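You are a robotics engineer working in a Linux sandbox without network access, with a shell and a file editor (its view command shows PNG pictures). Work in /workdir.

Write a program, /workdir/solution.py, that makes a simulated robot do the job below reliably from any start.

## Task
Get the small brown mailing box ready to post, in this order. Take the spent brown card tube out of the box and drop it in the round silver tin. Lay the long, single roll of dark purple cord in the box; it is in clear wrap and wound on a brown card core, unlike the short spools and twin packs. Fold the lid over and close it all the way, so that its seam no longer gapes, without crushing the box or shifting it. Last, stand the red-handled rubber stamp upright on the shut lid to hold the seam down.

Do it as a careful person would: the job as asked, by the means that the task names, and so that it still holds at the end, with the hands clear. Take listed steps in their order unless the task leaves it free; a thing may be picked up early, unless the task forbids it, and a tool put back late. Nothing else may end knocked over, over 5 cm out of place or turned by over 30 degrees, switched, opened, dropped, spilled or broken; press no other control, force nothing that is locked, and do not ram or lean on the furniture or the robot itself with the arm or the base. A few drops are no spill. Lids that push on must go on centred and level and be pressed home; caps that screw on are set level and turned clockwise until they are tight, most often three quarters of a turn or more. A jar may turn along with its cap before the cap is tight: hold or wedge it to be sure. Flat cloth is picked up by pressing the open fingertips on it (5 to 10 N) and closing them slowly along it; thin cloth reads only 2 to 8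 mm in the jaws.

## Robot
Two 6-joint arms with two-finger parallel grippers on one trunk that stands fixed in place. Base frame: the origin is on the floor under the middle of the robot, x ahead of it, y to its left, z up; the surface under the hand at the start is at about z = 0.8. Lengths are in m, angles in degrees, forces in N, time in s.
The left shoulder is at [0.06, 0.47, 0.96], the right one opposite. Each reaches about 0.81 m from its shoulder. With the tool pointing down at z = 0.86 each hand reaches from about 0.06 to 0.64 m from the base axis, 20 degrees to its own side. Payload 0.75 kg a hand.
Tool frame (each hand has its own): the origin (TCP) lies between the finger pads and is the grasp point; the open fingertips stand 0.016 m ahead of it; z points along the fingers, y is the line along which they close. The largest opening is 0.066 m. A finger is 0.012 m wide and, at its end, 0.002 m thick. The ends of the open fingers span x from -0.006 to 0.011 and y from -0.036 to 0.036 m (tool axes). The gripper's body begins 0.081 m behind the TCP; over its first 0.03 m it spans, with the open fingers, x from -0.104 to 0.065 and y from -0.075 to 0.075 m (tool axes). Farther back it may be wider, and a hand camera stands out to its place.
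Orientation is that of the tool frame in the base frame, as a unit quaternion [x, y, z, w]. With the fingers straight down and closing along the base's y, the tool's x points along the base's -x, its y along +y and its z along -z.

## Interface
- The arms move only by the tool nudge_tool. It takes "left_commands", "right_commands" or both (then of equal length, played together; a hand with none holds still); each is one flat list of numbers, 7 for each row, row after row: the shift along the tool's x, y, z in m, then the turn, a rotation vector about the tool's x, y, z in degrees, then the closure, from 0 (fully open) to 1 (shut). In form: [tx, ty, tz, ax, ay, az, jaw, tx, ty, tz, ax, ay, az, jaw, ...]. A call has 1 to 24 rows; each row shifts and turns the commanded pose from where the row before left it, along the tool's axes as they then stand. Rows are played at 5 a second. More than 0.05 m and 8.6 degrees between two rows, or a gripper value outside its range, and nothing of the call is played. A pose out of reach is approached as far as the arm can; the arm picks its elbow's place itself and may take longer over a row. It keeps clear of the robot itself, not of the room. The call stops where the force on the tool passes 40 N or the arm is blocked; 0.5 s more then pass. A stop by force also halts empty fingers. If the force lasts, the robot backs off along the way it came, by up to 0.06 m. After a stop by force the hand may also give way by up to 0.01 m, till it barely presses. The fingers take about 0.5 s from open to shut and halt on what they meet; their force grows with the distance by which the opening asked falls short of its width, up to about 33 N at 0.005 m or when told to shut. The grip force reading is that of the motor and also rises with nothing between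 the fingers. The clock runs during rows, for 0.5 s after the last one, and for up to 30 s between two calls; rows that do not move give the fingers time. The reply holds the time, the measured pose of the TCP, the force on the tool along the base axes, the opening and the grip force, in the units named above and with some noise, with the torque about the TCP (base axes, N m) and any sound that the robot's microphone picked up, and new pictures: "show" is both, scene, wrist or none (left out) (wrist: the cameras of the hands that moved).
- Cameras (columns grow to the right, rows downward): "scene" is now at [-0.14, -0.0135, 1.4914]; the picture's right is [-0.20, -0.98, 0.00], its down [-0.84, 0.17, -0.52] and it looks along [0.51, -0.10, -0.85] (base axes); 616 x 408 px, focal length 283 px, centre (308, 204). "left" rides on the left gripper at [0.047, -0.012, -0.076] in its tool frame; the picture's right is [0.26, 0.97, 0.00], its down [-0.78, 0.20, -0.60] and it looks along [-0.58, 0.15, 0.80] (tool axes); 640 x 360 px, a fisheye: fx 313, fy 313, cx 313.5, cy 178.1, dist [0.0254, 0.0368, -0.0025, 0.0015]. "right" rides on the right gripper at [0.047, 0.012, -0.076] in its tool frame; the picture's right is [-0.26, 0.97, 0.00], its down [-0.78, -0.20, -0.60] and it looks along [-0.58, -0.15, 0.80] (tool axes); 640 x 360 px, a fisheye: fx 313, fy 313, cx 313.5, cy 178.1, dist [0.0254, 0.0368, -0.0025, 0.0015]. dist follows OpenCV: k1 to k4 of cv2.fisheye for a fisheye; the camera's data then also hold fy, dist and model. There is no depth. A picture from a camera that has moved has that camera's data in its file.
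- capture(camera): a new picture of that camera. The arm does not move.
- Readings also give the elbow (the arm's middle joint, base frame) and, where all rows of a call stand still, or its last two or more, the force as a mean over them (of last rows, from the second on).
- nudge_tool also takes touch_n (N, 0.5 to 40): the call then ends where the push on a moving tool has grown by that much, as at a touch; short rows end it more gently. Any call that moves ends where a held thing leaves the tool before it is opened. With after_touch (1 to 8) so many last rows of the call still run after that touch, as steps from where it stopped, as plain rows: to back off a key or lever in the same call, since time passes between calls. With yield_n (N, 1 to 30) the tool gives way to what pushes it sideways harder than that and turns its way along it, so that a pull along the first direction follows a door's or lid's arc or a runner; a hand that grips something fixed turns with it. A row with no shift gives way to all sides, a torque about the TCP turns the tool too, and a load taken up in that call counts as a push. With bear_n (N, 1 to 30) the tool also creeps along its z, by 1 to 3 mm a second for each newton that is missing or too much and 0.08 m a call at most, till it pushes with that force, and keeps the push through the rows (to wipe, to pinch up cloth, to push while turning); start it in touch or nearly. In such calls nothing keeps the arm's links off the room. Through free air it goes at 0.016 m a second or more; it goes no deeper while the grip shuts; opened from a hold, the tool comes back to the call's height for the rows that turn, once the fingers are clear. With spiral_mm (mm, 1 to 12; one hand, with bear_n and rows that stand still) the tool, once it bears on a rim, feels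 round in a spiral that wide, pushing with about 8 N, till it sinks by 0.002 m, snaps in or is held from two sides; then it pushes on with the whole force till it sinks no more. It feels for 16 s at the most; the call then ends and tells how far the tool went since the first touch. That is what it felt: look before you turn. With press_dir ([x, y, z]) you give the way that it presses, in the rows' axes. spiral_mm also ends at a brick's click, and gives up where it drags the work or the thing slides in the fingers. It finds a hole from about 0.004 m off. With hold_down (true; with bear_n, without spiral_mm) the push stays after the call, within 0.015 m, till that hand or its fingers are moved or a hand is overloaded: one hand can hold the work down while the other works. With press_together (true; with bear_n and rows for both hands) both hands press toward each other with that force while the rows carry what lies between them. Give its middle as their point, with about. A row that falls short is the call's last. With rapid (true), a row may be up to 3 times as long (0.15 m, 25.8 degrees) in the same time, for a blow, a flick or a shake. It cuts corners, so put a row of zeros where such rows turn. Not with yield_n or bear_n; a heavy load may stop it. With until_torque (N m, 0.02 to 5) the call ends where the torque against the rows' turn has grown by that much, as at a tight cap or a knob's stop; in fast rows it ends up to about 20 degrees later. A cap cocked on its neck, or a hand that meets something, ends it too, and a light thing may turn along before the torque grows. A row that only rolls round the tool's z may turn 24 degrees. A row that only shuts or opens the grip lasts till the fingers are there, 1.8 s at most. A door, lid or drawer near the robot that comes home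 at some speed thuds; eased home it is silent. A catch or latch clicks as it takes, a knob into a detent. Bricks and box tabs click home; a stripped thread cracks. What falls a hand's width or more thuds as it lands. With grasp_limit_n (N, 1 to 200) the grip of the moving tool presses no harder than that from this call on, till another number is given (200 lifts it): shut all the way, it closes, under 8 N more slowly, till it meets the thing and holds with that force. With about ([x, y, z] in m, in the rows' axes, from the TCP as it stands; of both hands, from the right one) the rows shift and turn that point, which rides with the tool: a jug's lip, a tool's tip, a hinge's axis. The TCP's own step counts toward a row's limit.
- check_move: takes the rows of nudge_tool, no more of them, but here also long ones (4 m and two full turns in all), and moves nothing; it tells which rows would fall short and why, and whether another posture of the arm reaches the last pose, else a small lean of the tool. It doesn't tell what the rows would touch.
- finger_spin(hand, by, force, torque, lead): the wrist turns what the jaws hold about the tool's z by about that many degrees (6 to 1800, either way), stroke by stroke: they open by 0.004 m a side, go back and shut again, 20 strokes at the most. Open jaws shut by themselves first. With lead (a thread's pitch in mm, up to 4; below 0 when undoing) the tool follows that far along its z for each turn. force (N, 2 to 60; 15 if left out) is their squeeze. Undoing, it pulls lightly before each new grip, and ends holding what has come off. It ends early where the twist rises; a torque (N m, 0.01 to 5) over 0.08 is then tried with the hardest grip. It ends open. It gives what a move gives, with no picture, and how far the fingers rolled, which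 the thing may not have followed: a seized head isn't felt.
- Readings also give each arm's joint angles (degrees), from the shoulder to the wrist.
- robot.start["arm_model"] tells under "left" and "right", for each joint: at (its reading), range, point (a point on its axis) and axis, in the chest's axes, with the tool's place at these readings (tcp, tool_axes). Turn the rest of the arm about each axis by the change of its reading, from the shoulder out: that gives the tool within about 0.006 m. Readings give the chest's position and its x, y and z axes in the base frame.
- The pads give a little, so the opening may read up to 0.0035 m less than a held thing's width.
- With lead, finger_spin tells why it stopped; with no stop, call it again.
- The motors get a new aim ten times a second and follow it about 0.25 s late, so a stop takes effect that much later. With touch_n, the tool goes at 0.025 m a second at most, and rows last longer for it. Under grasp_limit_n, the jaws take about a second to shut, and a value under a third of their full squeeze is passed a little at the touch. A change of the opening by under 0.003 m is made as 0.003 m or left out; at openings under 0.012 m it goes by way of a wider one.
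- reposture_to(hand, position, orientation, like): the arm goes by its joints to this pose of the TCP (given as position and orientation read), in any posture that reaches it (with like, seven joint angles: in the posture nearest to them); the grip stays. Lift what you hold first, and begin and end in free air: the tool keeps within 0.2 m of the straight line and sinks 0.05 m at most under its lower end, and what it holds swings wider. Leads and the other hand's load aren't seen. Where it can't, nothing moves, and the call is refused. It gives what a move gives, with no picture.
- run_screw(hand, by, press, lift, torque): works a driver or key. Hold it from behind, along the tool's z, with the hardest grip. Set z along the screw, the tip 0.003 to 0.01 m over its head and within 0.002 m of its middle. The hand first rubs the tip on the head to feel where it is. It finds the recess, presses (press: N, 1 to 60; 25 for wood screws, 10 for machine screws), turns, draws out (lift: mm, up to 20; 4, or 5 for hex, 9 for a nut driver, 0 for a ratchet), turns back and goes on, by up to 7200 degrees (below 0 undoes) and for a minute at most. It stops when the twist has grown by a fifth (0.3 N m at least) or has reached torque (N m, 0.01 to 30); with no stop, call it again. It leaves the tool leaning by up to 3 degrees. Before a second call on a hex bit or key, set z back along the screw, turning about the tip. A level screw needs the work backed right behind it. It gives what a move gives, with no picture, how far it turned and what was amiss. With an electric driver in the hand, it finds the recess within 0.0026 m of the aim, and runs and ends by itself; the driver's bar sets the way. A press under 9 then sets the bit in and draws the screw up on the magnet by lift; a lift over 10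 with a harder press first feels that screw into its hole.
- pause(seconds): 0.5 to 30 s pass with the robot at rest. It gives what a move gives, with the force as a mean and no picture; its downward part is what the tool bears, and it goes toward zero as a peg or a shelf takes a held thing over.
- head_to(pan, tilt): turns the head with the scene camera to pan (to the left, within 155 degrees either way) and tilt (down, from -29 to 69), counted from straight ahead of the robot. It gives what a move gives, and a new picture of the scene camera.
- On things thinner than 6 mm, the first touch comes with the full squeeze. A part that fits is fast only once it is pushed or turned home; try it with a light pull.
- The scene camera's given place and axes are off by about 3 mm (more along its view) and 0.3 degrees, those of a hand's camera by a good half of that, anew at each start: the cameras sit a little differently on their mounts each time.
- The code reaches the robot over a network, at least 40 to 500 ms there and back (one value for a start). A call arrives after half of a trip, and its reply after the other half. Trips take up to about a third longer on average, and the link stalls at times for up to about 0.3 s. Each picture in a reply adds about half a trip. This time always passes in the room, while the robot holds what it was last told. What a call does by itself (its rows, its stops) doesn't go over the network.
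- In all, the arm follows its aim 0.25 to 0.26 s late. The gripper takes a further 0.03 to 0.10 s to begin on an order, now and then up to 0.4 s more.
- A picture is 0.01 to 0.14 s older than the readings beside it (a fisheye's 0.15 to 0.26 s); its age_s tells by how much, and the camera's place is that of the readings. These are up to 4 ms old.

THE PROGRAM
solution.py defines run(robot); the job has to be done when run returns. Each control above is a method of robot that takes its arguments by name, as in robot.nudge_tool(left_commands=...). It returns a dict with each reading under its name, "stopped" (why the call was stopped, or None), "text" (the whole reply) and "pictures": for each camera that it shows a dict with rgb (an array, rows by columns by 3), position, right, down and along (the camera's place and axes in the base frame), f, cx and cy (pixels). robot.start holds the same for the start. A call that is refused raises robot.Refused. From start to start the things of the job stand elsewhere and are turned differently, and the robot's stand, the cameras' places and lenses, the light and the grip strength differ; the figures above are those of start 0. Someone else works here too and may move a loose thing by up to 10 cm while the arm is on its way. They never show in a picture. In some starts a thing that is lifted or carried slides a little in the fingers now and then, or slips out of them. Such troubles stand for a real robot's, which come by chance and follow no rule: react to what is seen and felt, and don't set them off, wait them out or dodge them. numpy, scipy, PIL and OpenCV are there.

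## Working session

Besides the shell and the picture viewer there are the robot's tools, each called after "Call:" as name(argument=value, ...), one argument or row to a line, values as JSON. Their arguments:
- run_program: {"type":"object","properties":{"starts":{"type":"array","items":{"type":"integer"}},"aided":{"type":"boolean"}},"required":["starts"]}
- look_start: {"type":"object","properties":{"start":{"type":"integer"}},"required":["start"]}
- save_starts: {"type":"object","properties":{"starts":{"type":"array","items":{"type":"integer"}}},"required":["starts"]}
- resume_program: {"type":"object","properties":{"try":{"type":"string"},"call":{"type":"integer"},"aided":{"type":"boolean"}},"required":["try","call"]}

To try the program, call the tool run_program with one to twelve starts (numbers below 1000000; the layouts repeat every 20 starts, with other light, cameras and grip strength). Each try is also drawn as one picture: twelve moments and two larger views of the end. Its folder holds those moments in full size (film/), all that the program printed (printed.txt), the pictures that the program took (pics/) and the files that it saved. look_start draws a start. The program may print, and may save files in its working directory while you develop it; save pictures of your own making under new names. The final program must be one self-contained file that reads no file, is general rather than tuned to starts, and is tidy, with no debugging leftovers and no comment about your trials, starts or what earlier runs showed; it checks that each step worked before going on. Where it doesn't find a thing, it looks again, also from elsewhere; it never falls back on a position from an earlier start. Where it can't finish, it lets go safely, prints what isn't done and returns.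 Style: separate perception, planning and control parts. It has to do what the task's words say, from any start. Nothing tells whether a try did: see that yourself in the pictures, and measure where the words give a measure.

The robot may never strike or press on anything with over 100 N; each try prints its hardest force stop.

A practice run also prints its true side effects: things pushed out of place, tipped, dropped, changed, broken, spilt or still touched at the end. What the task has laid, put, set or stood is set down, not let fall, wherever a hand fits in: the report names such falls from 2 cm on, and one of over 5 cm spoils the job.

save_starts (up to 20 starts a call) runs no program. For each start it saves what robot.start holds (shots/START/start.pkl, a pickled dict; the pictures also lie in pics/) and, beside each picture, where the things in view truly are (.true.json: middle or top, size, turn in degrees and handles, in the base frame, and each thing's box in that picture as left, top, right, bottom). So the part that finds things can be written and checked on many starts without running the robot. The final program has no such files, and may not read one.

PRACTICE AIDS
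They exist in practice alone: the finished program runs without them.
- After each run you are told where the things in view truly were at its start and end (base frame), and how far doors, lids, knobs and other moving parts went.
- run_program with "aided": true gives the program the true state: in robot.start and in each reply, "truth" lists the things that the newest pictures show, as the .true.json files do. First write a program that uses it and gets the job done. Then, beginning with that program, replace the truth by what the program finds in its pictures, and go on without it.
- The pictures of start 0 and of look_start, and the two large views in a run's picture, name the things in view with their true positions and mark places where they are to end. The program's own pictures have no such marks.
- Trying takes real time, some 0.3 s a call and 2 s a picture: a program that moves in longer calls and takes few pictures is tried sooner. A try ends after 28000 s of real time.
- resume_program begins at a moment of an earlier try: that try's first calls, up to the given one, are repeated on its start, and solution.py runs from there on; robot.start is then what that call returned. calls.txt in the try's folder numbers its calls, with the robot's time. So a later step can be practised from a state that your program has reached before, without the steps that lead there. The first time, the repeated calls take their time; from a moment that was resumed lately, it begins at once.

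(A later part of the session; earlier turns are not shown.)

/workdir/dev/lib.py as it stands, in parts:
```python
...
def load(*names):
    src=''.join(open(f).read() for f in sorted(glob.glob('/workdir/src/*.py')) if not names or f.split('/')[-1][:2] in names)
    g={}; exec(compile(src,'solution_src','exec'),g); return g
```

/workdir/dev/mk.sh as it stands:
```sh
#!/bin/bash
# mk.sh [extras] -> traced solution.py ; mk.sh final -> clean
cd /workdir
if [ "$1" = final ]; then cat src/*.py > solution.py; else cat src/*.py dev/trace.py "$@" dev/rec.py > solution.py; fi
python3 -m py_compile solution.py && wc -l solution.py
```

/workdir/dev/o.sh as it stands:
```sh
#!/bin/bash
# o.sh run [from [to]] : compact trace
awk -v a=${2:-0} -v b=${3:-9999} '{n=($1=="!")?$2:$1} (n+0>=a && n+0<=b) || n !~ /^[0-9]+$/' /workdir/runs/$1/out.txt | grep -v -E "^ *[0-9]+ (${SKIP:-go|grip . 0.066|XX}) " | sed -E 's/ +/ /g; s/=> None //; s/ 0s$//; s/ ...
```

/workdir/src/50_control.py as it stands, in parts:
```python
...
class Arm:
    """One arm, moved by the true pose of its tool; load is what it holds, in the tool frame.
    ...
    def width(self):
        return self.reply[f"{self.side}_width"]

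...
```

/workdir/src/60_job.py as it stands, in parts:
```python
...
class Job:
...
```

View /workdir/runs/055_start275/film.png

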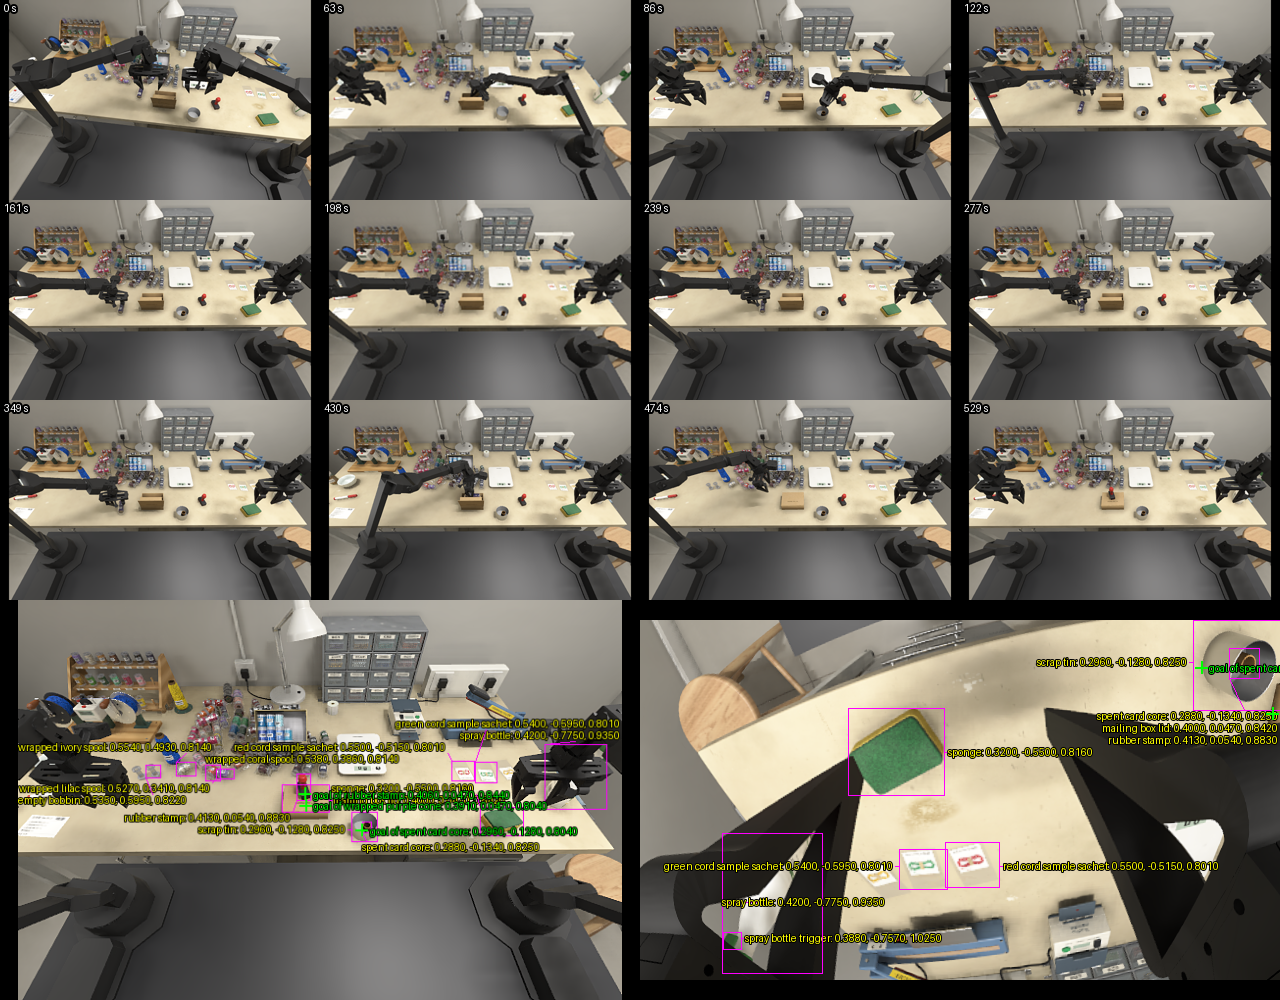

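```bash
cd /workdir; cat dev/mm.py; ls runs/055_start275/pics/*.png | xargs -n1 basename | tr '\n' ' '; echo; ls runs/055_start290/pics/*.png | xargs -n1 basename | tr '\n' ' '; echo; ls runs/055_start274/pics/*.png | xargs -n1 basename | tr '\n' ' '; cat dev/trace.py; cat dev/rec.py; cat dev/c.sh
```

```text
import sys,cv2,numpy as np,glob
d=sys.argv[1]; ims=[]
for n in sys.argv[2:]:
    p=glob.glob(f'/workdir/runs/{d}/pics/{int(n):03d}_*.png')[0]
    im=cv2.resize(cv2.imread(p),(640,360)); cv2.putText(im,p[-14:],(3,14),0,0.5,(0,255,255),1); ims.append(im)
if len(ims)%2: ims.append(ims[0]*0)
cv2.imwrite('/workdir/dev/m.png',np.vstack([np.hstack(ims[i:i+2]) for i in range(0,len(ims),2)]))
000_left.png 000_right.png 000_scene.png 004_scene.png 007_right.png 008_scene.png 010_right.png 014_right.png 023_right.png 031_scene.png 032_scene.png 035_right.png 039_left.png 040_scene.png 042_left.png 046_left.png 047_scene.png 048_scene.png 050_left.png 053_left.png 056_left.png 069_scene.png 070_scene.png 073_left.png 076_left.png 089_scene.png 090_scene.png 093_left.png 096_left.png 108_scene.png 109_scene.png 112_left.png 115_left.png 127_scene.png 128_scene.png 131_left.png 134_left.png 146_scene.png 147_scene.png 150_left.png 152_left.png 164_scene.png 165_scene.png 168_left.png 170_left.png 184_scene.png 185_scene.png 188_left.png 190_left.png 207_left.png 208_scene.png 215_left.png 225_left.png 226_scene.png 227_scene.png 230_right.png 232_right.png 243_right.png 250_right.png 
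000_left.png 000_right.png 000_scene.png 004_scene.png 007_right.png 008_scene.png 010_right.png 014_right.png 015_scene.png 016_scene.png 019_right.png 024_left.png 025_scene.png 029_left.png 040_left.png 046_scene.png 047_scene.png 050_left.png 058_right.png 059_scene.png 060_scene.png 063_right.png 067_right.png 077_right.png 083_scene.png 084_scene.png 087_right.png 091_left.png 093_left.png 111_left.png 112_scene.png 119_left.png 130_left.png 131_scene.png 132_scene.png 134_left.png 136_left.png 146_left.png 154_left.png 
000_left.png 000_right.png 000_scene.png 004_scene.png 007_right.png 008_scene.png 010_right.png 014_right.png 015_scene.png 016_scene.png 019_right.png 025_right.png 033_right.png 039_scene.png 040_scene.png 043_right.png 047_left.png 048_scene.png 050_left.png 053_left.png 072_left.png 074_scene.png 083_left.png 096_right.png 097_scene.png 098_scene.png 100_right.png 102_right.png 112_right.png 121_right.png 

def _trace():
    import time
    def fmt(x):
        if isinstance(x, Sighting): return 'S(%.2f %s)' % (x.rating, fmt(x.thing))
        if isinstance(x, Transfer): return 'T(%.1f %s %s -> %s %s)' % (x.cost, x.arm and x.arm.side, fmt(x.grasp), fmt(x.release), fmt(x.goal.landmark))
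        if isinstance(x, Box): return 'Box%s yaw %.1f lid %.1f' % (x.state[:2].round(4), rotation_vector(x.pose()[1])[2], x.angle)
        if isinstance(x, Thing): return '%s%s z%s' % (type(x).__name__ + ('' if x.__class__ is not Roll else '^' if x.flat else '?'), x.pose()[0].round(4), x.pose()[1][:, 2].round(2))
        if isinstance(x, type): return x.__name__
        if isinstance(x, Arm): return x.side
        if isinstance(x, np.ndarray) and x.shape == (3, 3):
            a = Rotation.from_matrix(x @ np.diag([-1., 1, -1])).as_euler('ZYX', degrees=True); return '<%d,%d,%d>' % tuple(np.round(a * [1, -1, 1]))
        if isinstance(x, np.ndarray): return str(x.round(3))
        if isinstance(x, Goal): return ''
        if isinstance(x, tuple): return '(' + ' '.join(fmt(y) for y in x) + ')'
        if isinstance(x, (float, np.floating)): return '%.3f' % x
        return str(x) if isinstance(x, (bool, np.bool_, int, str, type(None))) else ''
    def wrap(owner, name, args=True):
        f = owner[name] if isinstance(owner, dict) else getattr(owner, name)
        def g(*a, **k):
            if name == 'find': before = ([(k.__name__, x.state.copy(), x.axes) for k, x in a[1].items()], a[2].__name__, a[3], a[4], a[0].error.copy(), a[0].spread)
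            t = time.process_time(); r = f(*a, **k); extra = ''
            if name in ('find', 'align') and r.error is not None and isinstance(a[0], HandView): extra = ' d%s e%s' % (((a[0].tool(r.error)[0] - a[0].tool()[0]) * 1e3).round(0), r.error.round(1))
            if name in ('find', 'align', 'find_in_hand'): REC.log[-1].setdefault('seen', []).append((name, r.rating, r.thing and (type(r.thing).__name__, r.thing.state, r.thing.axes), r.error))
            if name == 'find': REC.log[-1].setdefault('finds', []).append(before)
            if isinstance(a[0], Arm) and not isinstance(owner, dict): extra = ' at %s w%.3f F%s s%s' % (a[0].pose()[0].round(4), a[0].width(), np.round(a[0].reply[a[0].side + '_force']), a[0].sag.round(1))
            print(' %3d %s %s => %s%s %.0fs' % (len(REC.log) - 1, name, ' '.join(filter(None, map(fmt, a))) if args else '', fmt(r), extra, time.process_time() - t)); return r
        if isinstance(owner, dict): owner[name] = g
        else: setattr(owner, name, g)
    for n in ('find', 'align'): wrap(globals(), n, False)
    for n in ('find_in_hand', 'read_label'): wrap(globals(), n)
    for n in ('plan_move', 'plan_lift', 'plan_nudge'): wrap(globals(), n, False)
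    for n in ('settle', 'bear_down', 'grip', 'rise', 'feel_floor', 'go'): wrap(Arm, n)
    for n in ('travel', 'pick', 'put', 'lower', 'note_slip', 'has_moved', 'put_aside', 'set_down', 'nudge', 'tip_over'): wrap(Job, n)
    play = Arm.play
    def p(self, rows, **o):
        n = len(REC.log)
        try: return play(self, rows, **o)
        finally:
            s = REC.log[n]; snd = [l for l in s['text'].splitlines() if 'sound' in l.lower() or 'hear' in l.lower()]
            if s['stopped'] or snd: print('! %d %s %s' % (n, s['stopped'], snd))
    Arm.play = p
_trace()


class _Recorder:
    def __init__(self, robot):
        self._r = robot; self.start = robot.start; self.Refused = robot.Refused; self.log = []
        self._add('start', {}, robot.start)
    def _add(self, name, kw, s):
        d = {k: v for k, v in s.items() if k not in ('pictures',)}
        d['pictures'] = {c: dict(p) for c, p in s.get('pictures', {}).items()}
        d['call'] = (name, kw); self.log.append(d)
    def __getattr__(self, name):
        f = getattr(self._r, name)
        def g(**kw):
            assert len(self.log) < 330, 'too many calls'
            s = f(**kw); self._add(name, kw, s); return s
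        return g
_run = run
def run(robot):
    import pickle, traceback
    np.set_printoptions(suppress=True, linewidth=200)
    r = _Recorder(robot); globals()['REC'] = r
    import io, contextlib
    buf = io.StringIO(); tb = None
    with contextlib.redirect_stdout(buf):
        try: _run(r)
        except Exception: tb = traceback.format_exc()
    open('out.txt', 'w').write(buf.getvalue() + (tb or ''))
    print('\n'.join(l[:200] for l in buf.getvalue().splitlines() if not l.startswith(('left', 'right', ' ', '#')))[-900:])
    if tb: print(tb[-500:])
    pickle.dump(r.log, open('log.pkl', 'wb'))
#!/bin/bash
SKIP='go|travel|settle|rise|bear_down|feel_floor|find_in_hand|has_moved|grip \w+ 0.0[3-6][0-9]|note_slip|put_aside' bash /workdir/dev/o.sh "$@" | grep -v "find => S(.* Tin" | sed -E 's/ e\[[^]]*\]//; s/ [0-9]+s$//; s/ F\[.*//; s/; the commanded.*//; s/ d\[-?0 -?0 -?0\]//; s/pick (.) Roll .*\) /pick \1 /'
```

```bash
cd /workdir/dev; cat > mq.py <<'E'
import sys,cv2,numpy as np,glob
d=sys.argv[1]; ims=[]
for n in sys.argv[2:]:
    p=glob.glob(f'/workdir/runs/{d}/pics/{int(n):03d}_*.png')[0]
    im=cv2.resize(cv2.imread(p)[:,120:520],(350,315),interpolation=cv2.INTER_AREA); cv2.putText(im,p[-14:],(3,14),0,0.5,(0,0,255),1); ims.append(im)
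while len(ims)%4: ims.append(ims[0]*0)
cv2.imwrite('/workdir/dev/m.png',np.vstack([np.hstack(ims[i:i+4]) for i in range(0,len(ims),4)]))
E
python3 mq.py 055_start275 42 46 50 53 56 73 76 93 96 112 115 131 134 150 152 168 170 188 190 215
```

```text
(no output)
```

View /workdir/dev/m.png

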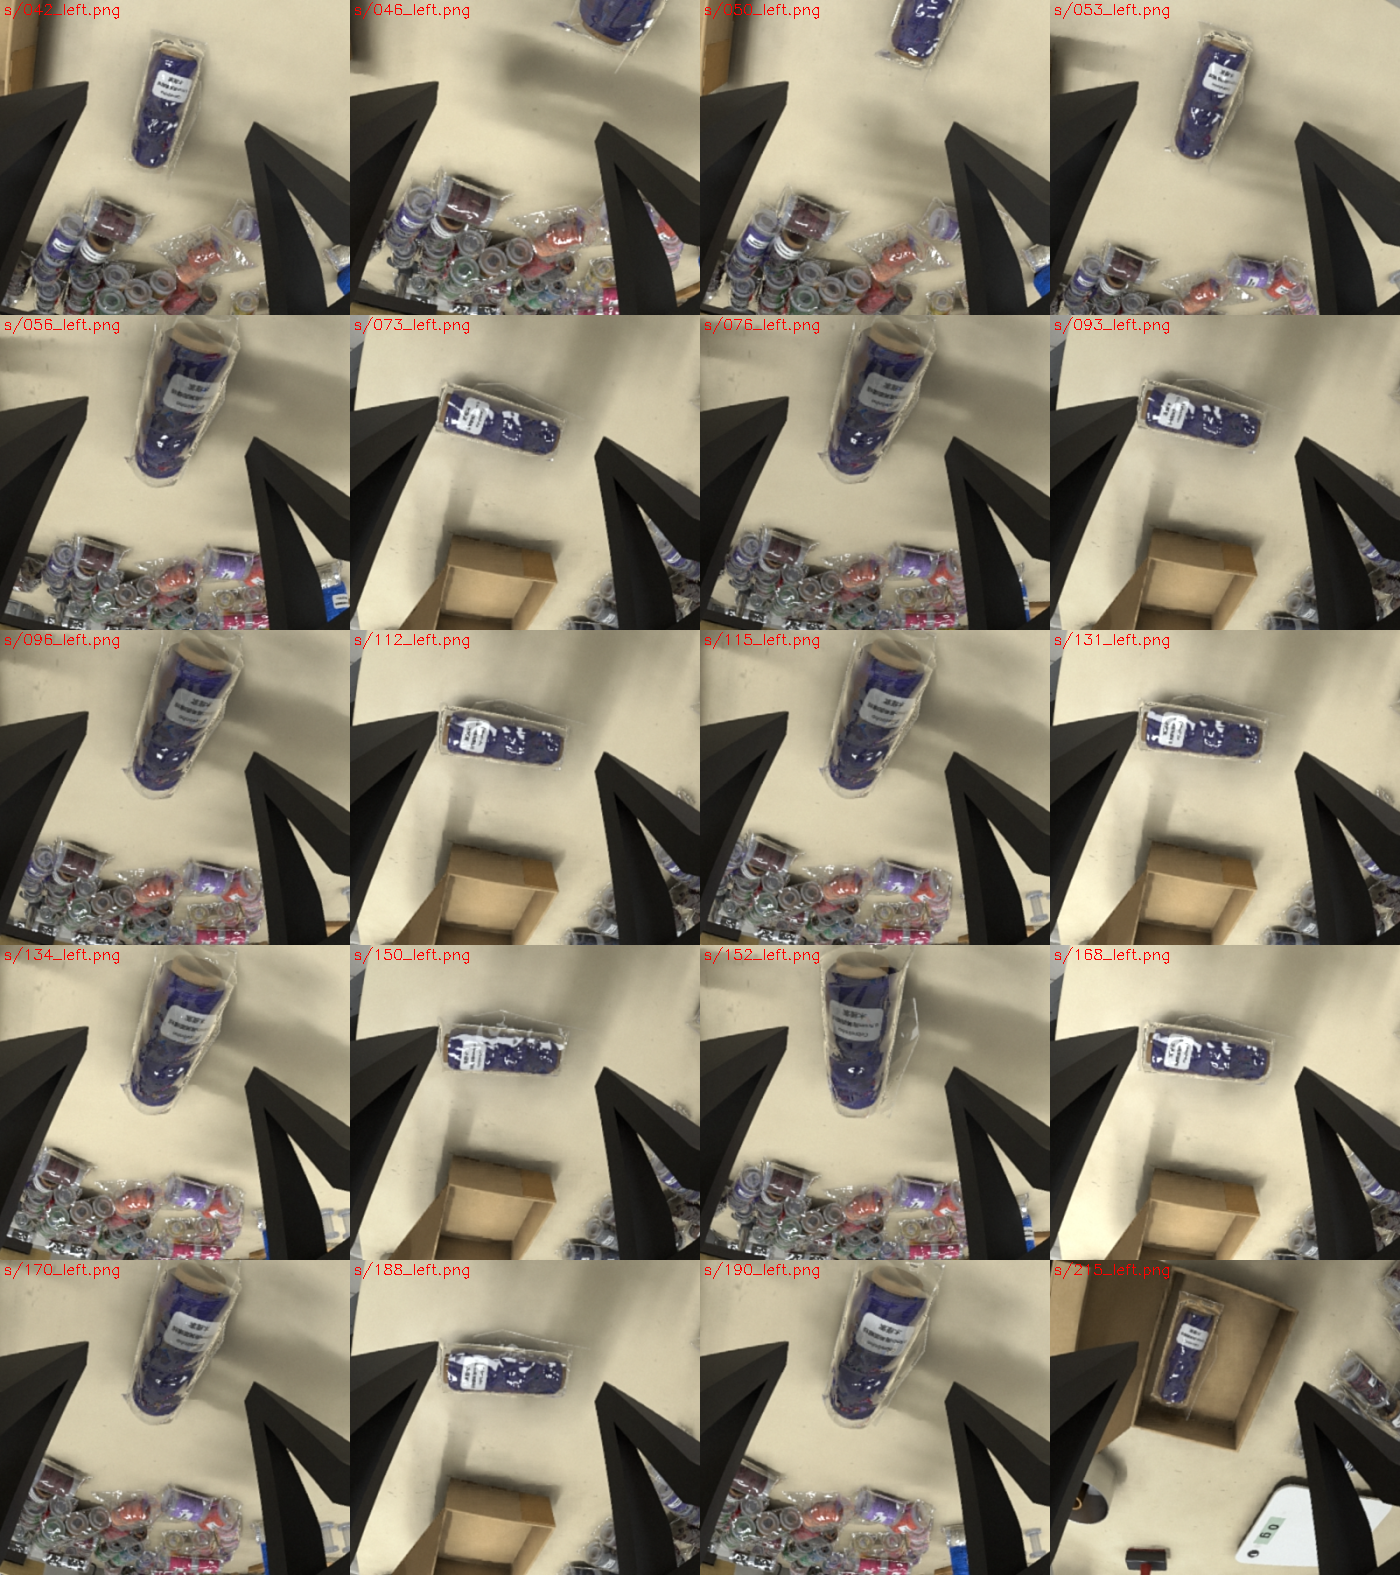

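```bash
cd /workdir; bash dev/mk.sh; cat dev/o.sh
```

```text
1838 solution.py
#!/bin/bash
# o.sh run [from [to]] : compact trace
awk -v a=${2:-0} -v b=${3:-9999} '{n=($1=="!")?$2:$1} (n+0>=a && n+0<=b) || n !~ /^[0-9]+$/' /workdir/runs/$1/out.txt | grep -v -E "^ *[0-9]+ (${SKIP:-go|grip . 0.066|XX}) " | sed -E 's/ +/ /g; s/=> None //; s/ 0s$//; s/\[ /[/g; s/ \]/]/g; s/([^0-9])0\.([0-9])/\1.\2/g; s/\. / /g; s/\.\]/]/g; s/left/L/g; s/right/R/g' | cut -c1-170
```

Call:
run_program(
  starts=[275,290,274],
)

```text
start 275: the program ran to its end; ended at 231 s after 92 calls; force stops 0; side effects: none; picture: runs/056_start275/film.png
truly, at the start (base frame, m): spent card core middle [0.39, 0.05, 0.825], turned -90.0 degrees; scrap tin top [0.296, -0.128, 0.804], turned -77.0 degrees; wrapped purple cone middle [0.444, 0.226, 0.815], turned -90.0 degrees; mailing box lid middle [0.318, 0.05, 0.901], turned to 110.0 degrees (shut 0.0, open 115.0); rubber stamp middle [0.394, -0.27, 0.839], turned 16.0 degrees; mailing box top top [0.314, 0.05, 0.905], turned 90.0 degrees; scrap tin middle [0.296, -0.128, 0.825], turned -77.0 degrees; kraft mailing box middle [0.39, 0.05, 0.821], turned 90.0 degrees; jade blue cord spool middle [0.603, 0.109, 0.922], turned -90.0 degrees; whale-fall blue cord spool middle [0.603, 0.139, 0.922], turned -90.0 degrees; prussian blue cord spool middle [0.603, 0.168, 0.922], turned -90.0 degrees; bench scale tare button middle [0.544, -0.205, 0.819], slid to -0.0 (shut 0.0, open 0.002); iceland blue cord spool middle [0.603, 0.198, 0.922], turned -90.0 degrees; kraft sample tray middle [0.62, 0.13, 0.944], turned -90.0 degrees; moonlight blue cord spool middle [0.632, 0.138, 0.956], turned -90.0 degrees; wrapped striped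 spool middle [0.557, 0.082, 0.813], turned -106.0 degrees
truly, at the end (base frame, m): spent card core middle [0.291, -0.135, 0.825], turned -120.0 degrees; scrap tin top [0.296, -0.128, 0.804], turned -77.0 degrees; mailing box top [0.391, 0.048, 0.804], turned 90.0 degrees; mailing box lid middle [0.4, 0.048, 0.842], turned to -0.0 degrees (shut 0.0, open 115.0); rubber stamp middle [0.412, 0.054, 0.883], turned 17.0 degrees; mailing box top top [0.406, 0.048, 0.844], turned 90.0 degrees; sponge middle [0.32, -0.55, 0.816]; spray bottle trigger middle [0.388, -0.757, 1.025], turned to -0.0 degrees (shut 0.0, open 20.0); scrap tin middle [0.296, -0.128, 0.825], turned -77.0 degrees; wrapped coral spool middle [0.538, 0.386, 0.814], turned 72.0 degrees; red cord sample sachet middle [0.55, -0.515, 0.801], turned -86.0 degrees; wrapped lilac spool middle [0.527, 0.341, 0.814], turned 174.0 degrees; spray bottle middle [0.42, -0.775, 0.935], turned -30.0 degrees; wrapped ivory spool middle [0.554, 0.493, 0.814], turned 46.0 degrees; green cord sample sachet middle [0.54, -0.595, 0.801], turned -96.0 degrees; blossom twin pack middle [0.585, 0.439, 0.814], turned -52.0 degrees
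truly, parts that move: mailing box lid turns from 0 (shut) to 115 (open) degrees: 110 at the start, -0 to 110.1 on the way, -0 at the end; bench scale tare button slides from 0 (shut) to 2 (open) mm: -0 at the start, -0 to -0 on the way, -0 at the end; spray bottle trigger turns from 0 (shut) to 20 (open) degrees: -0 at the start, -0 to -0 on the way, -0 at the end; printer power switch turns from -12 (shut) to 12 (open) degrees: -12 at the start, -12 to -12 on the way, -12 at the end
The box is ready to post.

start 290: the program ran to its end; ended at 227 s after 92 calls; force stops 0; side effects: none; picture: runs/056_start290/film.png
truly, at the start (base frame, m): spent card core middle [0.39, 0.1, 0.825], turned -90.0 degrees; scrap tin top [0.442, -0.182, 0.804], turned 84.0 degrees; wrapped purple cone middle [0.444, 0.276, 0.815], turned -90.0 degrees; mailing box top [0.39, 0.1, 0.804], turned 90.0 degrees; mailing box lid middle [0.318, 0.1, 0.901], turned to 110.0 degrees (shut 0.0, open 115.0); rubber stamp middle [0.381, -0.069, 0.839], turned 18.0 degrees; mailing box top top [0.314, 0.1, 0.905], turned 90.0 degrees; kraft mailing box middle [0.39, 0.1, 0.821], turned 90.0 degrees; scrap tin middle [0.442, -0.182, 0.825], turned 84.0 degrees; whale-fall blue cord spool middle [0.603, 0.189, 0.922], turned -90.0 degrees; prussian blue cord spool middle [0.603, 0.218, 0.922], turned -90.0 degrees; jade blue cord spool middle [0.603, 0.159, 0.922], turned -90.0 degrees; bench scale tare button middle [0.544, -0.155, 0.819], slid to -0.0 (shut 0.0, open 0.002); iceland blue cord spool middle [0.603, 0.248, 0.922], turned -90.0 degrees; moonlight blue cord spool middle [0.632, 0.188, 0.956], turned -90.0 degrees; wave blue cord spool middle [0.632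, 0.218, 0.956], turned -90.0 degrees
truly, at the end (base frame, m): spent card core middle [0.446, -0.173, 0.827], turned -158.0 degrees; mailing box top [0.391, 0.099, 0.804], turned 90.0 degrees; mailing box lid middle [0.4, 0.099, 0.842], turned to -0.0 degrees (shut 0.0, open 115.0); rubber stamp middle [0.413, 0.094, 0.883], turned 33.0 degrees; mailing box top top [0.406, 0.099, 0.844], turned 90.0 degrees; sponge middle [0.32, -0.5, 0.816]; spray bottle trigger middle [0.388, -0.707, 1.025], turned to -0.0 degrees (shut 0.0, open 20.0); spray bottle middle [0.42, -0.725, 0.935], turned -30.0 degrees; wrapped lilac spool middle [0.527, 0.392, 0.814], turned 174.0 degrees; wrapped coral spool middle [0.538, 0.436, 0.814], turned 72.0 degrees; red cord sample sachet middle [0.55, -0.465, 0.801], turned -86.0 degrees; green cord sample sachet middle [0.54, -0.545, 0.801], turned -96.0 degrees; scrap tin middle [0.442, -0.182, 0.825], turned 84.0 degrees; wrapped ivory spool middle [0.554, 0.544, 0.814], turned 46.0 degrees; yellow cord sample sachet middle [0.55, -0.625, 0.801], turned -81.0 degrees; blossom twin pack middle [0.585, 0.489, 0.814], turned -52.0 degrees
truly, parts that move: mailing box lid turns from 0 (shut) to 115 (open) degrees: 110 at the start, -0 to 110.1 on the way, -0 at the end; bench scale tare button slides from 0 (shut) to 2 (open) mm: -0 at the start, -0 to -0 on the way, -0 at the end; spray bottle trigger turns from 0 (shut) to 20 (open) degrees: -0 at the start, -0 to -0 on the way, -0 at the end; printer power switch turns from -12 (shut) to 12 (open) degrees: -12 at the start, -12 to -12 on the way, -12 at the end
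The box is ready to post.

start 274: the program ran to its end; ended at 224 s after 91 calls; force stops 0; side effects: none; picture: runs/056_start274/film.png
truly, at the start (base frame, m): spent card core middle [0.39, 0.0, 0.825], turned -90.0 degrees; scrap tin top [0.395, -0.237, 0.804], turned 3.0 degrees; wrapped purple cone middle [0.444, 0.176, 0.815], turned -90.0 degrees; mailing box top [0.39, 0.0, 0.804], turned 90.0 degrees; mailing box lid middle [0.318, 0.0, 0.901], turned to 110.0 degrees (shut 0.0, open 115.0); rubber stamp middle [0.451, -0.36, 0.839], turned 31.0 degrees; mailing box top top [0.314, 0.0, 0.905], turned 90.0 degrees; scrap tin middle [0.395, -0.237, 0.825], turned 3.0 degrees; kraft mailing box middle [0.39, 0.0, 0.821], turned 90.0 degrees; bench scale tare button middle [0.544, -0.255, 0.819], slid to -0.0 (shut 0.0, open 0.002); whale-fall blue cord spool middle [0.603, 0.089, 0.922], turned -90.0 degrees; prussian blue cord spool middle [0.603, 0.118, 0.922], turned -90.0 degrees; jade blue cord spool middle [0.603, 0.059, 0.922], turned -90.0 degrees; navy twin pack middle [0.562, -0.06, 0.814], turned -93.0 degrees; iceland blue cord spool middle [0.603, 0.148, 0.922], turned -90.0 degrees; kraft sample tray middle [0.62, 0.08, 0.944], turned -90.0 degrees
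truly, at the end (base frame, m): spent card core middle [0.389, -0.24, 0.825], turned 180.0 degrees; scrap tin top [0.395, -0.237, 0.804], turned 3.0 degrees; wrapped purple cone middle [0.395, -0.004, 0.818], turned -177.0 degrees; mailing box top [0.394, 0.001, 0.804], turned 90.0 degrees; mailing box lid middle [0.403, 0.001, 0.842], turned to -0.0 degrees (shut 0.0, open 115.0); rubber stamp middle [0.411, 0.001, 0.883], turned 76.0 degrees; mailing box top top [0.409, 0.001, 0.844], turned 90.0 degrees; sponge middle [0.32, -0.6, 0.816]; scrap tin middle [0.395, -0.237, 0.825], turned 3.0 degrees; wrapped ivory spool middle [0.554, 0.444, 0.814], turned 46.0 degrees; wrapped coral spool middle [0.538, 0.336, 0.814], turned 72.0 degrees; wrapped lilac spool middle [0.527, 0.292, 0.814], turned 174.0 degrees; red cord sample sachet middle [0.55, -0.565, 0.801], turned -86.0 degrees; blue cord cone middle [0.605, 0.5, 0.862], turned -90.0 degrees; blossom twin pack middle [0.585, 0.389, 0.814], turned -52.0 degrees; green cord sample sachet middle [0.54, -0.645, 0.801], turned -96.0 degrees
truly, parts that move: mailing box lid turns from 0 (shut) to 115 (open) degrees: 110 at the start, -0 to 111.9 on the way, -0 at the end; bench scale tare button slides from 0 (shut) to 2 (open) mm: -0 at the start, -0 to -0 on the way, -0 at the end; printer power switch turns from -12 (shut) to 12 (open) degrees: -12 at the start, -12 to -12 on the way, -12 at the end; print button slides from 0 (shut) to 2 (open) mm: -0 at the start, -0 to -0 on the way, -0 at the end
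! 64 None ['heard: thud']
The box is ready to post.
```

```bash
cd /workdir; ls dev | tr '\n' ' '; echo; awk '{printf "%s:%s:%s  ", $1,$2,substr($4,1,1)}' runs/055_start275/calls.txt; echo; for f in dev/from*.py dev/res*.py; do echo "== $f"; cat $f; done 2>/dev/null | head -80
```

```text
ad.py an2.py an3.py base.py bx.py c.sh common.py ctl0.py drop.py drop2.py drop3.py drops.py e1.py e2.py e3.py e4.py e5.py e6.py ed.py efit.py exp1.py exp10.py exp2.py exp3.py exp4.py exp5.py exp6.py exp7.py exp8.py exp9.py f1.py f2.py f3.py f4.py f5.py f6.py f7.py f8.py fin.py final_v1.py.txt final_v2.py.txt fing.py g1.py g2.py g3.py g4.py g5.py g6.py hist.py k1.py k2.py k3.py kin.py l1.py lib.py ls.py m.png m2.png mk.sh mm.py mont.py mq.py n1.py n10.py n11.py n12.py n13.py n2.py n3.py n4.py n5.py n6.py n7.py n8.py n9.py o.sh p1.py p2.py q1.py q10.py q11.py q12.py q13.py q14.py q15.py q16.py q2.py q3.py q4.py q5.py q6.py q7.py q8.py q9.py r1.py r2.py r3.py rec.py ref.pkl refind.py replay.py rf.py s1.py s2.py s3.py s4.py s5.py shape.py t1.py t2.py t3.py t4.py tab.py trace.py truecam.py truestart.py truth.py twist.py v.py w1.py w2.py w3.py w4.py 
1:3.7:n  2:7.4:n  3:8.5:h  4:32.8:n  5:33.6:n  6:34.7:h  7:38.1:n  8:38.9:n  9:57.4:n  10:59.6:n  11:60.4:n  12:61.8:n  13:63.5:n  14:65.4:n  15:66.8:n  16:72.5:n  17:73.9:n  18:74.7:n  19:77.6:n  20:78.4:n  21:80.8:n  22:82.2:n  23:85.0:n  24:86.1:h  25:87.8:h  26:89.6:n  27:90.8:n  28:91.6:n  29:101.1:n  30:104.8:n  31:105.6:n  32:106.7:h  33:112.1:n  34:112.8:n  35:119.7:n  36:120.4:n  37:121.8:h  38:123.5:h  39:125.2:n  40:126.0:n  41:131.7:n  42:132.5:n  43:139.4:n  44:140.2:n  45:141.8:n  46:143.0:n  47:145.9:n  48:147.6:n  49:149.0:n  50:150.6:p  51:153.1:n  52:156.9:n  53:158.2:n  54:159.8:n  55:160.9:h  56:162.7:h  57:166.6:n  58:167.8:n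  59:168.6:n  60:178.1:n  61:178.9:n  62:180.4:n  63:181.6:n  64:184.4:n  65:186.1:n  66:187.5:n  67:189.1:p  68:191.8:n  69:195.6:n  70:196.8:n  71:198.4:n  72:199.5:h  73:201.2:h  74:205.2:n  75:206.3:n  76:207.1:n  77:216.2:n  78:217.0:n  79:218.6:n  80:219.8:n  81:222.6:n  82:224.2:n  83:225.6:n  84:227.3:p  85:229.8:n  86:233.6:n  87:234.8:n  88:236.4:n  89:237.5:h  90:239.1:h  91:243.1:n  92:244.3:n  93:245.1:n  94:253.7:n  95:254.5:n  96:256.1:n  97:257.1:n  98:260.1:n  99:261.3:n  100:262.8:n  101:264.6:p  102:267.1:n  103:270.8:n  104:272.0:n  105:273.8:n  106:274.9:h  107:276.5:h  108:280.7:n  109:281.9:n  110:282.7:n  111:291.6:n  112:292.4:n  113:293.9:n  114:295.1:n  115:298.1:n  116:299.2:n  117:300.6:n  118:302.2:p  119:304.6:n  120:308.4:n  121:309.6:n  122:311.4:n  123:312.4:h  124:314.1:h  125:318.5:n  126:319.7:n  127:320.4:n  128:328.7:n  129:329.5:n  130:330.8:n  131:332.0:n  132:334.8:n  133:335.6:n  134:337.0:n  135:338.6:p  136:340.9:n  137:344.7:n  138:345.9:n  139:347.5:n  140:348.6:h  141:350.1:h  142:354.3:n  143:355.5:n  144:356.3:n  145:364.8:n  146:365.5:n  147:367.1:n  148:368.0:n  149:368.8:n  150:369.9:n  151:372.9:n  152:374.6:n  153:376.0:n  154:377.6:p  155:380.1:n  156:383.9:n  157:385.1:n  158:386.8:n  159:387.9:h  160:389.5:h  161:393.9:n  162:395.1:n  163:395.9:n  164:404.4:n  165:405.2:n  166:406.8:n  167:407.9:n  168:410.7:n  169:411.9:n  170:413.3:n  171:415.0:n  172:416.4:n  173:417.8:n  174:419.2:n  175:420.6:n  176:422.2:n  177:423.6:n  178:425.0:n  179:426.4:n  180:427.8:n  181:428.6:n  182:429.9:h  183:431.8:n  184:434.2:n  185:435.4:n  186:437.9:n  187:439.9:n  188:441.1:n  189:441.9:n  190:452.7:n  191:455.2:n  192:460.6:n  193:465.0:n  194:466.6:n  195:468.4:n  196:470.3:n  197:471.7:n  198:472.5:n  199:473.6:h  200:475.9:h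  201:480.0:n  202:482.8:n  203:483.6:n  204:489.5:n  205:490.3:n  206:491.6:n  207:492.4:n  208:493.2:n  209:494.8:n  210:495.6:n  211:498.3:n  212:499.6:n  213:505.4:n  214:506.8:n  215:507.5:n  216:510.4:n  217:513.2:n  218:514.4:n  219:516.2:n  220:517.7:n  221:518.7:n  222:519.5:n  223:529.1:n  
== dev/from*.py
== dev/res*.py
```

```bash
cd /workdir/dev; for f in twist.py r3.py drop3.py replay.py w4.py; do echo "== $f"; cat $f | head -60; done; ls -t | head -20 | tr '\n' ' '
```

```text
== twist.py


# practice only: take the roll off centre and ease the grip in mid carry, to rehearse the recovery
def _twist():
    follow, state, grips = Arm.follow, {'n': 0}, Roll.GRIPS
    Roll.GRIPS = cuboid((-0.03, 0.03), [0], (0.005, 0.009))
    def f(self, poses, free=True):
        done = follow(self, poses, free)
        if isinstance(self.load, Roll) and 'done' not in state:
            k = state.setdefault('k', 4 + int(abs(self.robot.start['left_position'][0]) * 1e4) % 6)
            state['n'] += 1
            if state['n'] >= k or self.pose()[0][1] < state.get('y', 0) + 0.02:
                state['done'] = True; Roll.GRIPS = grips
                self.wait(8, grasp_limit_n=1); self.wait(4, grasp_limit_n=28)
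                self.taken_at += 0.01
                print(' %3d TWIST at %s w %.4f' % (len(REC.log) - 1, self.pose()[0].round(3), self.width()))
        return done
    Arm.follow = f
    def do(self):
        state['y'] = 0
        self.survey(); state['y'] = self.bench[Box].state[1]
        for name, step in list(self.steps)[:2]:
            step(); self.steps = [s for s in self.steps if s[0] != name]
    Job.do = do
_twist()
== r3.py
from v import *
ims=[]
for r in ('011_start3','011_start8','011_start17'):
    log=getlog(r); T0={}
    for s in log: T0=truths(s,T0)
    for s in [s for s in log if s['call'][0]=='head_to'][1:2]:
        T=truths(s,__import__('copy').deepcopy(T0)); v=View(s['pictures']['scene']); v.rgb=s['pictures']['scene']['rgb']; v.spread=np.array([.3,.3,.3,.003,.003,.003])
        th=[T['box'],T['roll'],T['stamp'],T['tin']]; c=T['roll'].state.copy(); T['roll'].spread=np.array([.02,.02,0,0,0,10])
        q=refine(v,th,priors_of(v,th),(3,2,2)); print(np.round(q,2),((T['roll'].state-c)[:2]*1e3).round(1),v.error.round(3))
        im=draw(v,th,5,pts=[c[:3],c[:3]+[.054,0,0],c[:3]-[.054,0,0]]); p=v.project(T['box'].state[:3])*5
        b=[t for t in s['truth'] if t['name']=='wrapped purple cone'][0].get('box')
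        if b: cv2.rectangle(im,(b[0]*5,b[1]*5),(b[2]*5,b[3]*5),(255,0,255),1)
        ims.append(im[int(p[1])-280:int(p[1])+180,int(p[0])-400:int(p[0])+560])
sheet([i[60:400,0:400] for i in ims],3)
== drop3.py


# practice only: let go over the box, to rehearse the recovery
def _drops():
    lower, state = Job.lower, {}
    def l(self, arm, release, goal):
        if type(arm.load) is Roll and goal.landmark is Box and not state:
            state['done'] = True
            rng = np.random.default_rng(int(abs(self.robot.start['left_position'][0] * 1e4 + self.robot.start['right_joint angles'][0] * 77)))
            arm.go(moved(arm.pose(), np.r_[rng.uniform(-0.006, 0.008), rng.uniform(-0.004, 0.022), 0]))
            width = arm.width() + 0.012; load, arm.load = arm.load, None
            arm.grip(width); arm.wait(3); arm.load = load
            print(' %3d DROP at %s' % (len(REC.log) - 1, arm.pose()[0].round(3)))
            raise Slipped
        return lower(self, arm, release, goal)
    Job.lower = l
    def do(self):
        self.survey()
        for name, step in list(self.steps)[:3]:
            step(); self.steps = [s for s in self.steps if s[0] != name]
    Job.do = do
_drops()
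== replay.py


# practice only: feed the logged replies of an earlier try up to a call, then go on live (use with resume_program)
def _replay(path, upto):
    import pickle
    old = pickle.load(open(path, 'rb'))
    class Fed:
        def __init__(self, robot):
            self._r, self._n, self.start, self.Refused = robot, 0, old[0], robot.Refused
            globals()['FED'] = self
        def __getattr__(self, name):
            def g(**kw):
                if self._n < upto:
                    if name == 'pause' and old[self._n + 1]['call'][0] != name: return old[self._n]
                    self._n += 1
                    assert old[self._n]['call'][0] == name, (self._n, name)
                    return old[self._n]
                return getattr(self._r, name)(**kw)
            return g
    return Fed
== w4.py
import sys,glob,re,numpy as np
M=[]
for pre in sys.argv[1:]:
  for d in sorted(glob.glob(f'/workdir/runs/{pre}_start*')):
    for l in open(d+'/out.txt'):
        m=re.match(r' *(\d+) go \w+ \(\[(.*?)\] <.*>\) 0.006 => True at \[(.*?)\]',l)
        if m:
            e=np.array(m[3].split(),float)-np.array(m[2].split(),float); M.append((np.linalg.norm(e),d[-12:],m[1],e.round(4)))
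M.sort(key=lambda m:-m[0]); print(len(M),np.percentile([m[0] for m in M],[50,90,99]))
for m in M[:14]: print(m)
m.png mq.py final_v2.py.txt n13.py n12.py n11.py n10.py n9.py exp10.py twist.py replay.py n8.py n7.py n6.py trace.py n5.py e6.py n4.py n3.py n2.py 
```

```bash
cd /workdir; SKIP=XX bash dev/o.sh 056_start275 26 62
```

```text
 26 travel R ([.285 -.147 .935] <60,-10,0>)
 27 grip R .066 at [.2852 -.1475 .9356] w.066 F[-8 -12 -2] s[-.1 .3 -.2 .3 0 -.1]
 28 align => S(.74 Tin[.2942 -.1304 .8] z[0 0 1]) d[-2 2 0] e[1.3 -0 -0 -3.4 -0 .9]
 28 find => S(.90 Tube[.2899 -.1369 .8249] z[0 -.01 1]) d[0 -0 0] e[1.3 -0 -0 -3.4 -0 .9] 3s
 29 travel R ([.22 -.45 1.05] <0,0,0>)
 30 travel L ([.386 .178 .976] <-89,20,0>)
 30 grip L .066 at [.3842 .1734 .9761] w.066 F[-10 9 -1] s[-.1 .2 -.2 .4 -0 -0]
 32 find => S(.98 Box[.3875 .0481] yaw .8 lid 111.8)
 32 has_moved Box => False
 32 align => S(.99 Box[.3879 .0476] yaw .0 lid 110.1) d[1 1 5] e[1.6 -1.3 1.8 -3.9 -1.9 1] 1s
 33 travel L ([.41 .216 .915] <0,-10,0>)
 33 grip L .066 at [.411 .2167 .9154] w.066 F[-14 9 -2] s[-.2 .2 -.1 .4 -.1 -.3]
 34 find => S(.65 Roll?[.4299 .2228 .815] z[1 .01 -0]) d[0 -0 0] e[1.6 -1.3 1.8 -3.9 -1.9 1] 3s
 34 read_label Roll?[.4299 .2228 .815] z[1 .01 -0] => Roll^[.4299 .2228 .815] z[-1 -.01 0]
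 34 plan_move => T(9.4 L ([.428 .225 .824] <1,10,0>) -> ([.38 .06 .83] <-87,10,-16>) Box) 2s
 34 grip L .066 at [.4112 .2168 .9154] w.066 F[-12 8 -2] s[-.2 .2 -.1 .4 -.1 -.3]
 35 travel L ([.421 .225 .863] <1,10,0>)
 35 settle L ([.421 .225 .863] <1,10,0>) .004 => True at [.42 .2237 .8612] w.066 F[13 -9 -4] s[-.1 -.1 0 .6 -.3 -.3]
 36 align => S(.85 Roll^[.4303 .223 .815] z[-1 -0 0]) d[-2 -5 4] e[1.2 -1.7 1.6 -4.8 -1.8 .7]
 37 go L ([.424 .225 .848] <1,10,0>) .006 => True at [.4247 .2239 .8472] w.066 F[0 -2 6] s[-.1 -.2 .1 .6 -0 -.1]
 37 settle L ([.424 .225 .848] <1,10,0>) => True at [.4247 .2239 .8472] w.066 F[0 -2 6] s[-.1 -.2 .1 .6 -0 -.1]
 38 go L ([.428 .225 .832] <1,10,0>) => True at [.4277 .2254 .8328] w.066 F[-1 -1 5] s[-0 -0 -.1 .4 .1 -.1]
 39 bear_down L .027 3 at [.4293 .2256 .822] w.065 F[1 -0 7] s[0 0 0 0 0 0]
 39 feel_floor L .800 => True at [.4293 .2256 .8181] w.065 F[1 -0 7] s[0 0 0 0 0 0]
 40 grip L 0 28.000 at [.4289 .226 .8177] w.043 F[4 -5 8] s[0 0 0 0 0 0]
 41 rise L .025 => True at [.4294 .2251 .8447] w.043 F[-1 0 -9] s[-.1 -0 .4 .5 -.4 -.4]
 41 pick L Roll ([.428 .225 .824] <1,10,0>) 0 => True
 46 travel L ([.431 .23 .845] <-87,10,-16>)
 51 travel L ([.396 .06 .884] <-87,10,-16>)
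 52 find_in_hand Roll^[-.0005 -.0065 .0029] z[.98 0 -.18] => S(.00 None)
 52 align => S(.11 Box[.3877 .0482] yaw .4 lid 110.1) d[-3 1 -5] e[1.3 -.8 2 -3.6 -1.7 .3]
 53 find => S(.92 Box[.3883 .0473] yaw .2 lid 112.2)
 53 has_moved Box => False 1s
 53 align => S(.11 Box[.3877 .0482] yaw .4 lid 110.1) d[-3 1 -5] e[1.3 -.8 2 -3.6 -1.7 .3]
 53 settle L ([.396 .06 .884] <-87,10,-16>) .005 => True at [.397 .0615 .8822] w.043 F[3 -2 5] s[-.3 -.1 .7 -0 -.8 -.1]
 54 go L ([.393 .06 .872] <-87,10,-16>) .006 => True at [.3918 .0603 .8706] w.043 F[3 -2 5] s[-.3 -.1 .4 0 -.7 -.1]
 54 settle L ([.393 .06 .872] <-87,10,-16>) => True at [.3918 .0603 .8706] w.043 F[3 -2 5] s[-.3 -.1 .4 0 -.7 -.1]
 55 go L ([.38 .06 .83] <-87,10,-16>) .005 => True at [.3801 .0594 .8294] w.043 F[3 -3 5] s[-.3 -.1 .4 0 -.7 -.1]
 55 lower L ([.38 .06 .83] <-87,10,-16>) => True
 56 grip L .050 at [.3801 .0587 .83] w.049 F[-8 10 4] s[-.3 -.1 .4 0 -.7 -.1]
 57 rise L .076 [.3 .003 .999] => True at [.4042 .058 .9085] w.050 F[-1 0 -7] s[-.2 -.1 .8 -.3 -.7 .1]
 57 put L <-87,10,-16> => True 1s
 58 travel L ([.379 .082 .963] <-87,-10,0>)
 59 grip L .066 at [.3796 .0793 .9679] w.066 F[14 -19 2] s[-.2 -.5 1.8 -.1 -1.2 -.2]
 60 align => S(.81 Box[.3878 .0478] yaw .2 lid 108.2) d[-0 -3 4] e[1.5 -1.6 1.6 -4.4 -2.3 .6]
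 60 find => S(.84 Roll^[.3657 .0463 .8207] z[.04 .99 .16]) d[-0 -0 -0] e[1.5 -1.6 1.6 -4.4 -2.3 .6] 5s
 60 read_label Roll^[.3657 .0463 .8207] z[.04 .99 .16] => Roll^[.3657 .0463 .8207] z[.04 .99 .16]
 61 grip L 0 5 at [.3794 .0765 .9758] w.000 F[2 -2 -2] s[-.2 -.5 1.8 -.1 -1.2 -.2]
 62 travel L ([.277 .049 .928] <-60,18,0>)
The box is ready to post.
```

```bash
cd /workdir/dev; cat exp10.py; echo ======; cat exp9.py | head -50; echo =====; cat n13.py | head -40; cat base.py | head -40
```

```text
# practice only: take the roll several times with different aims, and note how it sits in the fingers
def _exp():
    def do(self):
        self.survey()
        arm = self.arms[0]; tool = attitude(0, 18)
        order = [0.0, 0.002, 0.004] * 2
        k = int(abs(self.robot.start['left_position'][0]) * 1e4) % 3
        for off in order[k:] + order[:k]:
            Roll.handle = lambda self, off=off: self.flat * np.array([0, off, 0])
            for misses in range(3):
                self.inspect(arm, Roll, tool)
                plan = plan_move(self.arms, self.bench, self.bench[Roll], in_box(self.bench))
                if not plan.arm: return
                try:
                    if self.pick(plan.arm, Roll, plan.grasp, misses):
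                        print(' %3d AIM %.4f %s %.4f %.4f' % (len(REC.log) - 1, off, plan.arm.load.flat, plan.arm.taken_at, plan.arm.width()))
                        self.set_down(plan.arm); break
                except Slipped: self.note_slip(plan.arm)
    Job.do = do
_exp()
======

def run(robot):
    job = Job(robot); job.survey(); arm = job.arms[0]; job.sight(arm, Box); job.sight(arm, Box)
    T = lambda n: np.array([t for t in arm.reply['truth'] if t['name'] == n and 'centre' in t][0]['centre'])
    shift = np.r_[(job.bench[Box].state[:2] - T('kraft mailing box')[:2]), 0]
    print('shift', shift)
    job.inspect(arm, Roll, attitude(0)); print('body', job.bench[Roll].middle() - shift)
    arm.grip(0, 5)
    for sign in (-1, 1):
        c = T('wrapped purple cone'); tool = attitude(-90, 0)
        at = lambda d, z=0.829: (np.r_[c[0] + sign * d, c[1] - 0.003, z] + shift, tool)
        arm.rise(0.06); job.travel(arm, at(0.085, 0.87)); arm.settle(at(0.085))
        for d in np.arange(0.08, 0.04, -0.003):
            arm.go(at(d)); arm.wait(show='wrist'); now = T('wrapped purple cone')
            print('#', sign, ((arm.pose()[0] - shift - now) * 1e3).round(1), ((now - c) * 1e3).round())
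            if abs(now[0] - c[0]) > 0.005: break
        arm.go(at(0.08))
=====
from v import *
import glob,re,os
for d in sorted(glob.glob('/workdir/runs/0[3-9]*_start*')):
    if not os.path.exists(d+'/out.txt') or not os.path.exists(d+'/log.pkl') or '/046_' in d or '/049_' in d: continue
    L=open(d+'/out.txt').read().splitlines(); flat=None; out=[]; log=None
    for k,l in enumerate(L):
        if 'read_label' in l: flat='Roll^' in l.split('=>')[1]
        m=re.match(r' *(\d+) grip (\w+) 0 28',l)
        if m and flat is not None:
            log=log or getlog(d.split('/')[-1]); i=int(m.group(1)); s=m.group(2)
            w=[log[i][s+'_width']]
            for j in range(i+1,len(log)):
                c=log[j]['call'][1].get(s+'_commands')
                if c is not None and c[6]<0.99: break
                w.append(log[j][s+'_width'])
            nxt=next((x.split()[1] for x in L[k:] if re.match(r' *\d+ (put|set_down|note_slip|tip_over) ',x) and 'False' not in x),'')
            out.append('%s%.0f>%.0f>%.0f:%s'%('^' if flat else '?',w[0]*1e3,w[min(2,len(w)-1)]*1e3,w[-1]*1e3,nxt[:4]))
    if len(out)>1 or any(o[0]=='?' for o in out): print(d.split('/')[-1],' '.join(out),'OK' if 'ready' in L[-1] else 'x')
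import pickle
import numpy as np
from scipy.spatial.transform import Rotation as Rot

DOWN = np.array([[-1., 0, 0], [0, 1, 0], [0, 0, -1]])
def ori(yaw=0, pitch=0, roll=0):
    """yaw about z; pitch>0: fingers point back toward the robot (at yaw 0); roll about base x at yaw 0"""
    return Rot.from_euler('ZYX', [yaw, pitch, roll], degrees=True).as_matrix() @ DOWN

class Dev:
    def __init__(self, robot):
        self.r = robot; self.s = robot.start; self.log = []; self.jaw = {'left': 0., 'right': 0.}
        self.rec(robot.start, 'start')
    def rec(self, s, tag):
        self.s = s
        d = {k: v for k, v in s.items() if k != 'pictures'}
        d['pictures'] = {c: dict(p) for c, p in s.get('pictures', {}).items()}
        d['tag'] = tag
        self.log.append(d)
        return s
    def save(self):
        pickle.dump(self.log, open('log.pkl', 'wb'))
    def pose(self, h):
        return np.array(self.s[h + '_position']), Rot.from_quat(self.s[h + '_orientation']).as_matrix()
    def rows(self, h, p, R, step=0.03, turn=7., hold=0):
        p0, R0 = self.pose(h)
        rv = Rot.from_matrix(R0.T @ R).as_rotvec()
        n = int(max(1, np.ceil(np.linalg.norm(p - p0) / step), np.ceil(np.degrees(np.linalg.norm(rv)) / turn)))
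        out = []
        for i in range(n):
            Ri = R0 @ Rot.from_rotvec(rv * i / n).as_matrix()
            out.append([*(Ri.T @ (p - p0) / n), *np.degrees(rv / n), self.jaw[h]])
        out += [[0] * 6 + [self.jaw[h]]] * hold
        return out
    def go(self, h, p, R=None, show='none', step=0.03, turn=7., hold=0, tag='', **kw):
        p = np.array(p, float)
        if R is None: R = self.pose(h)[1]
        rows = self.rows(h, p, R, step, turn, hold)
        for i in range(0, len(rows), 24):
            last = i + 24 >= len(rows)
```

```bash
cd /workdir; cat > dev/only_roll.py <<'E'


# practice only: begin at the roll's step (use with resume_program)
def _only():
    init = Job.__init__
    def i(self, robot):
        if 'arm_model' not in robot.start:
            import pickle
            robot.start['arm_model'] = pickle.load(open('/workdir/runs/056_start275/log.pkl', 'rb'))[0]['arm_model']
        init(self, robot)
        self.steps = self.steps[1:2]
    Job.__init__ = i
    play = Arm.play
    def p(self, rows, **o):
        try: return play(self, rows, **o)
        finally:
            if self.load: print(' %3d width %.4f taken %.4f force %.1f' % (len(REC.log) - 1, self.width(), self.taken_at, self.reply[self.side + '_finger_force']))
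    Arm.play = p
_only()
E
bash dev/mk.sh dev/only_roll.py
```

```text
1857 solution.py
```

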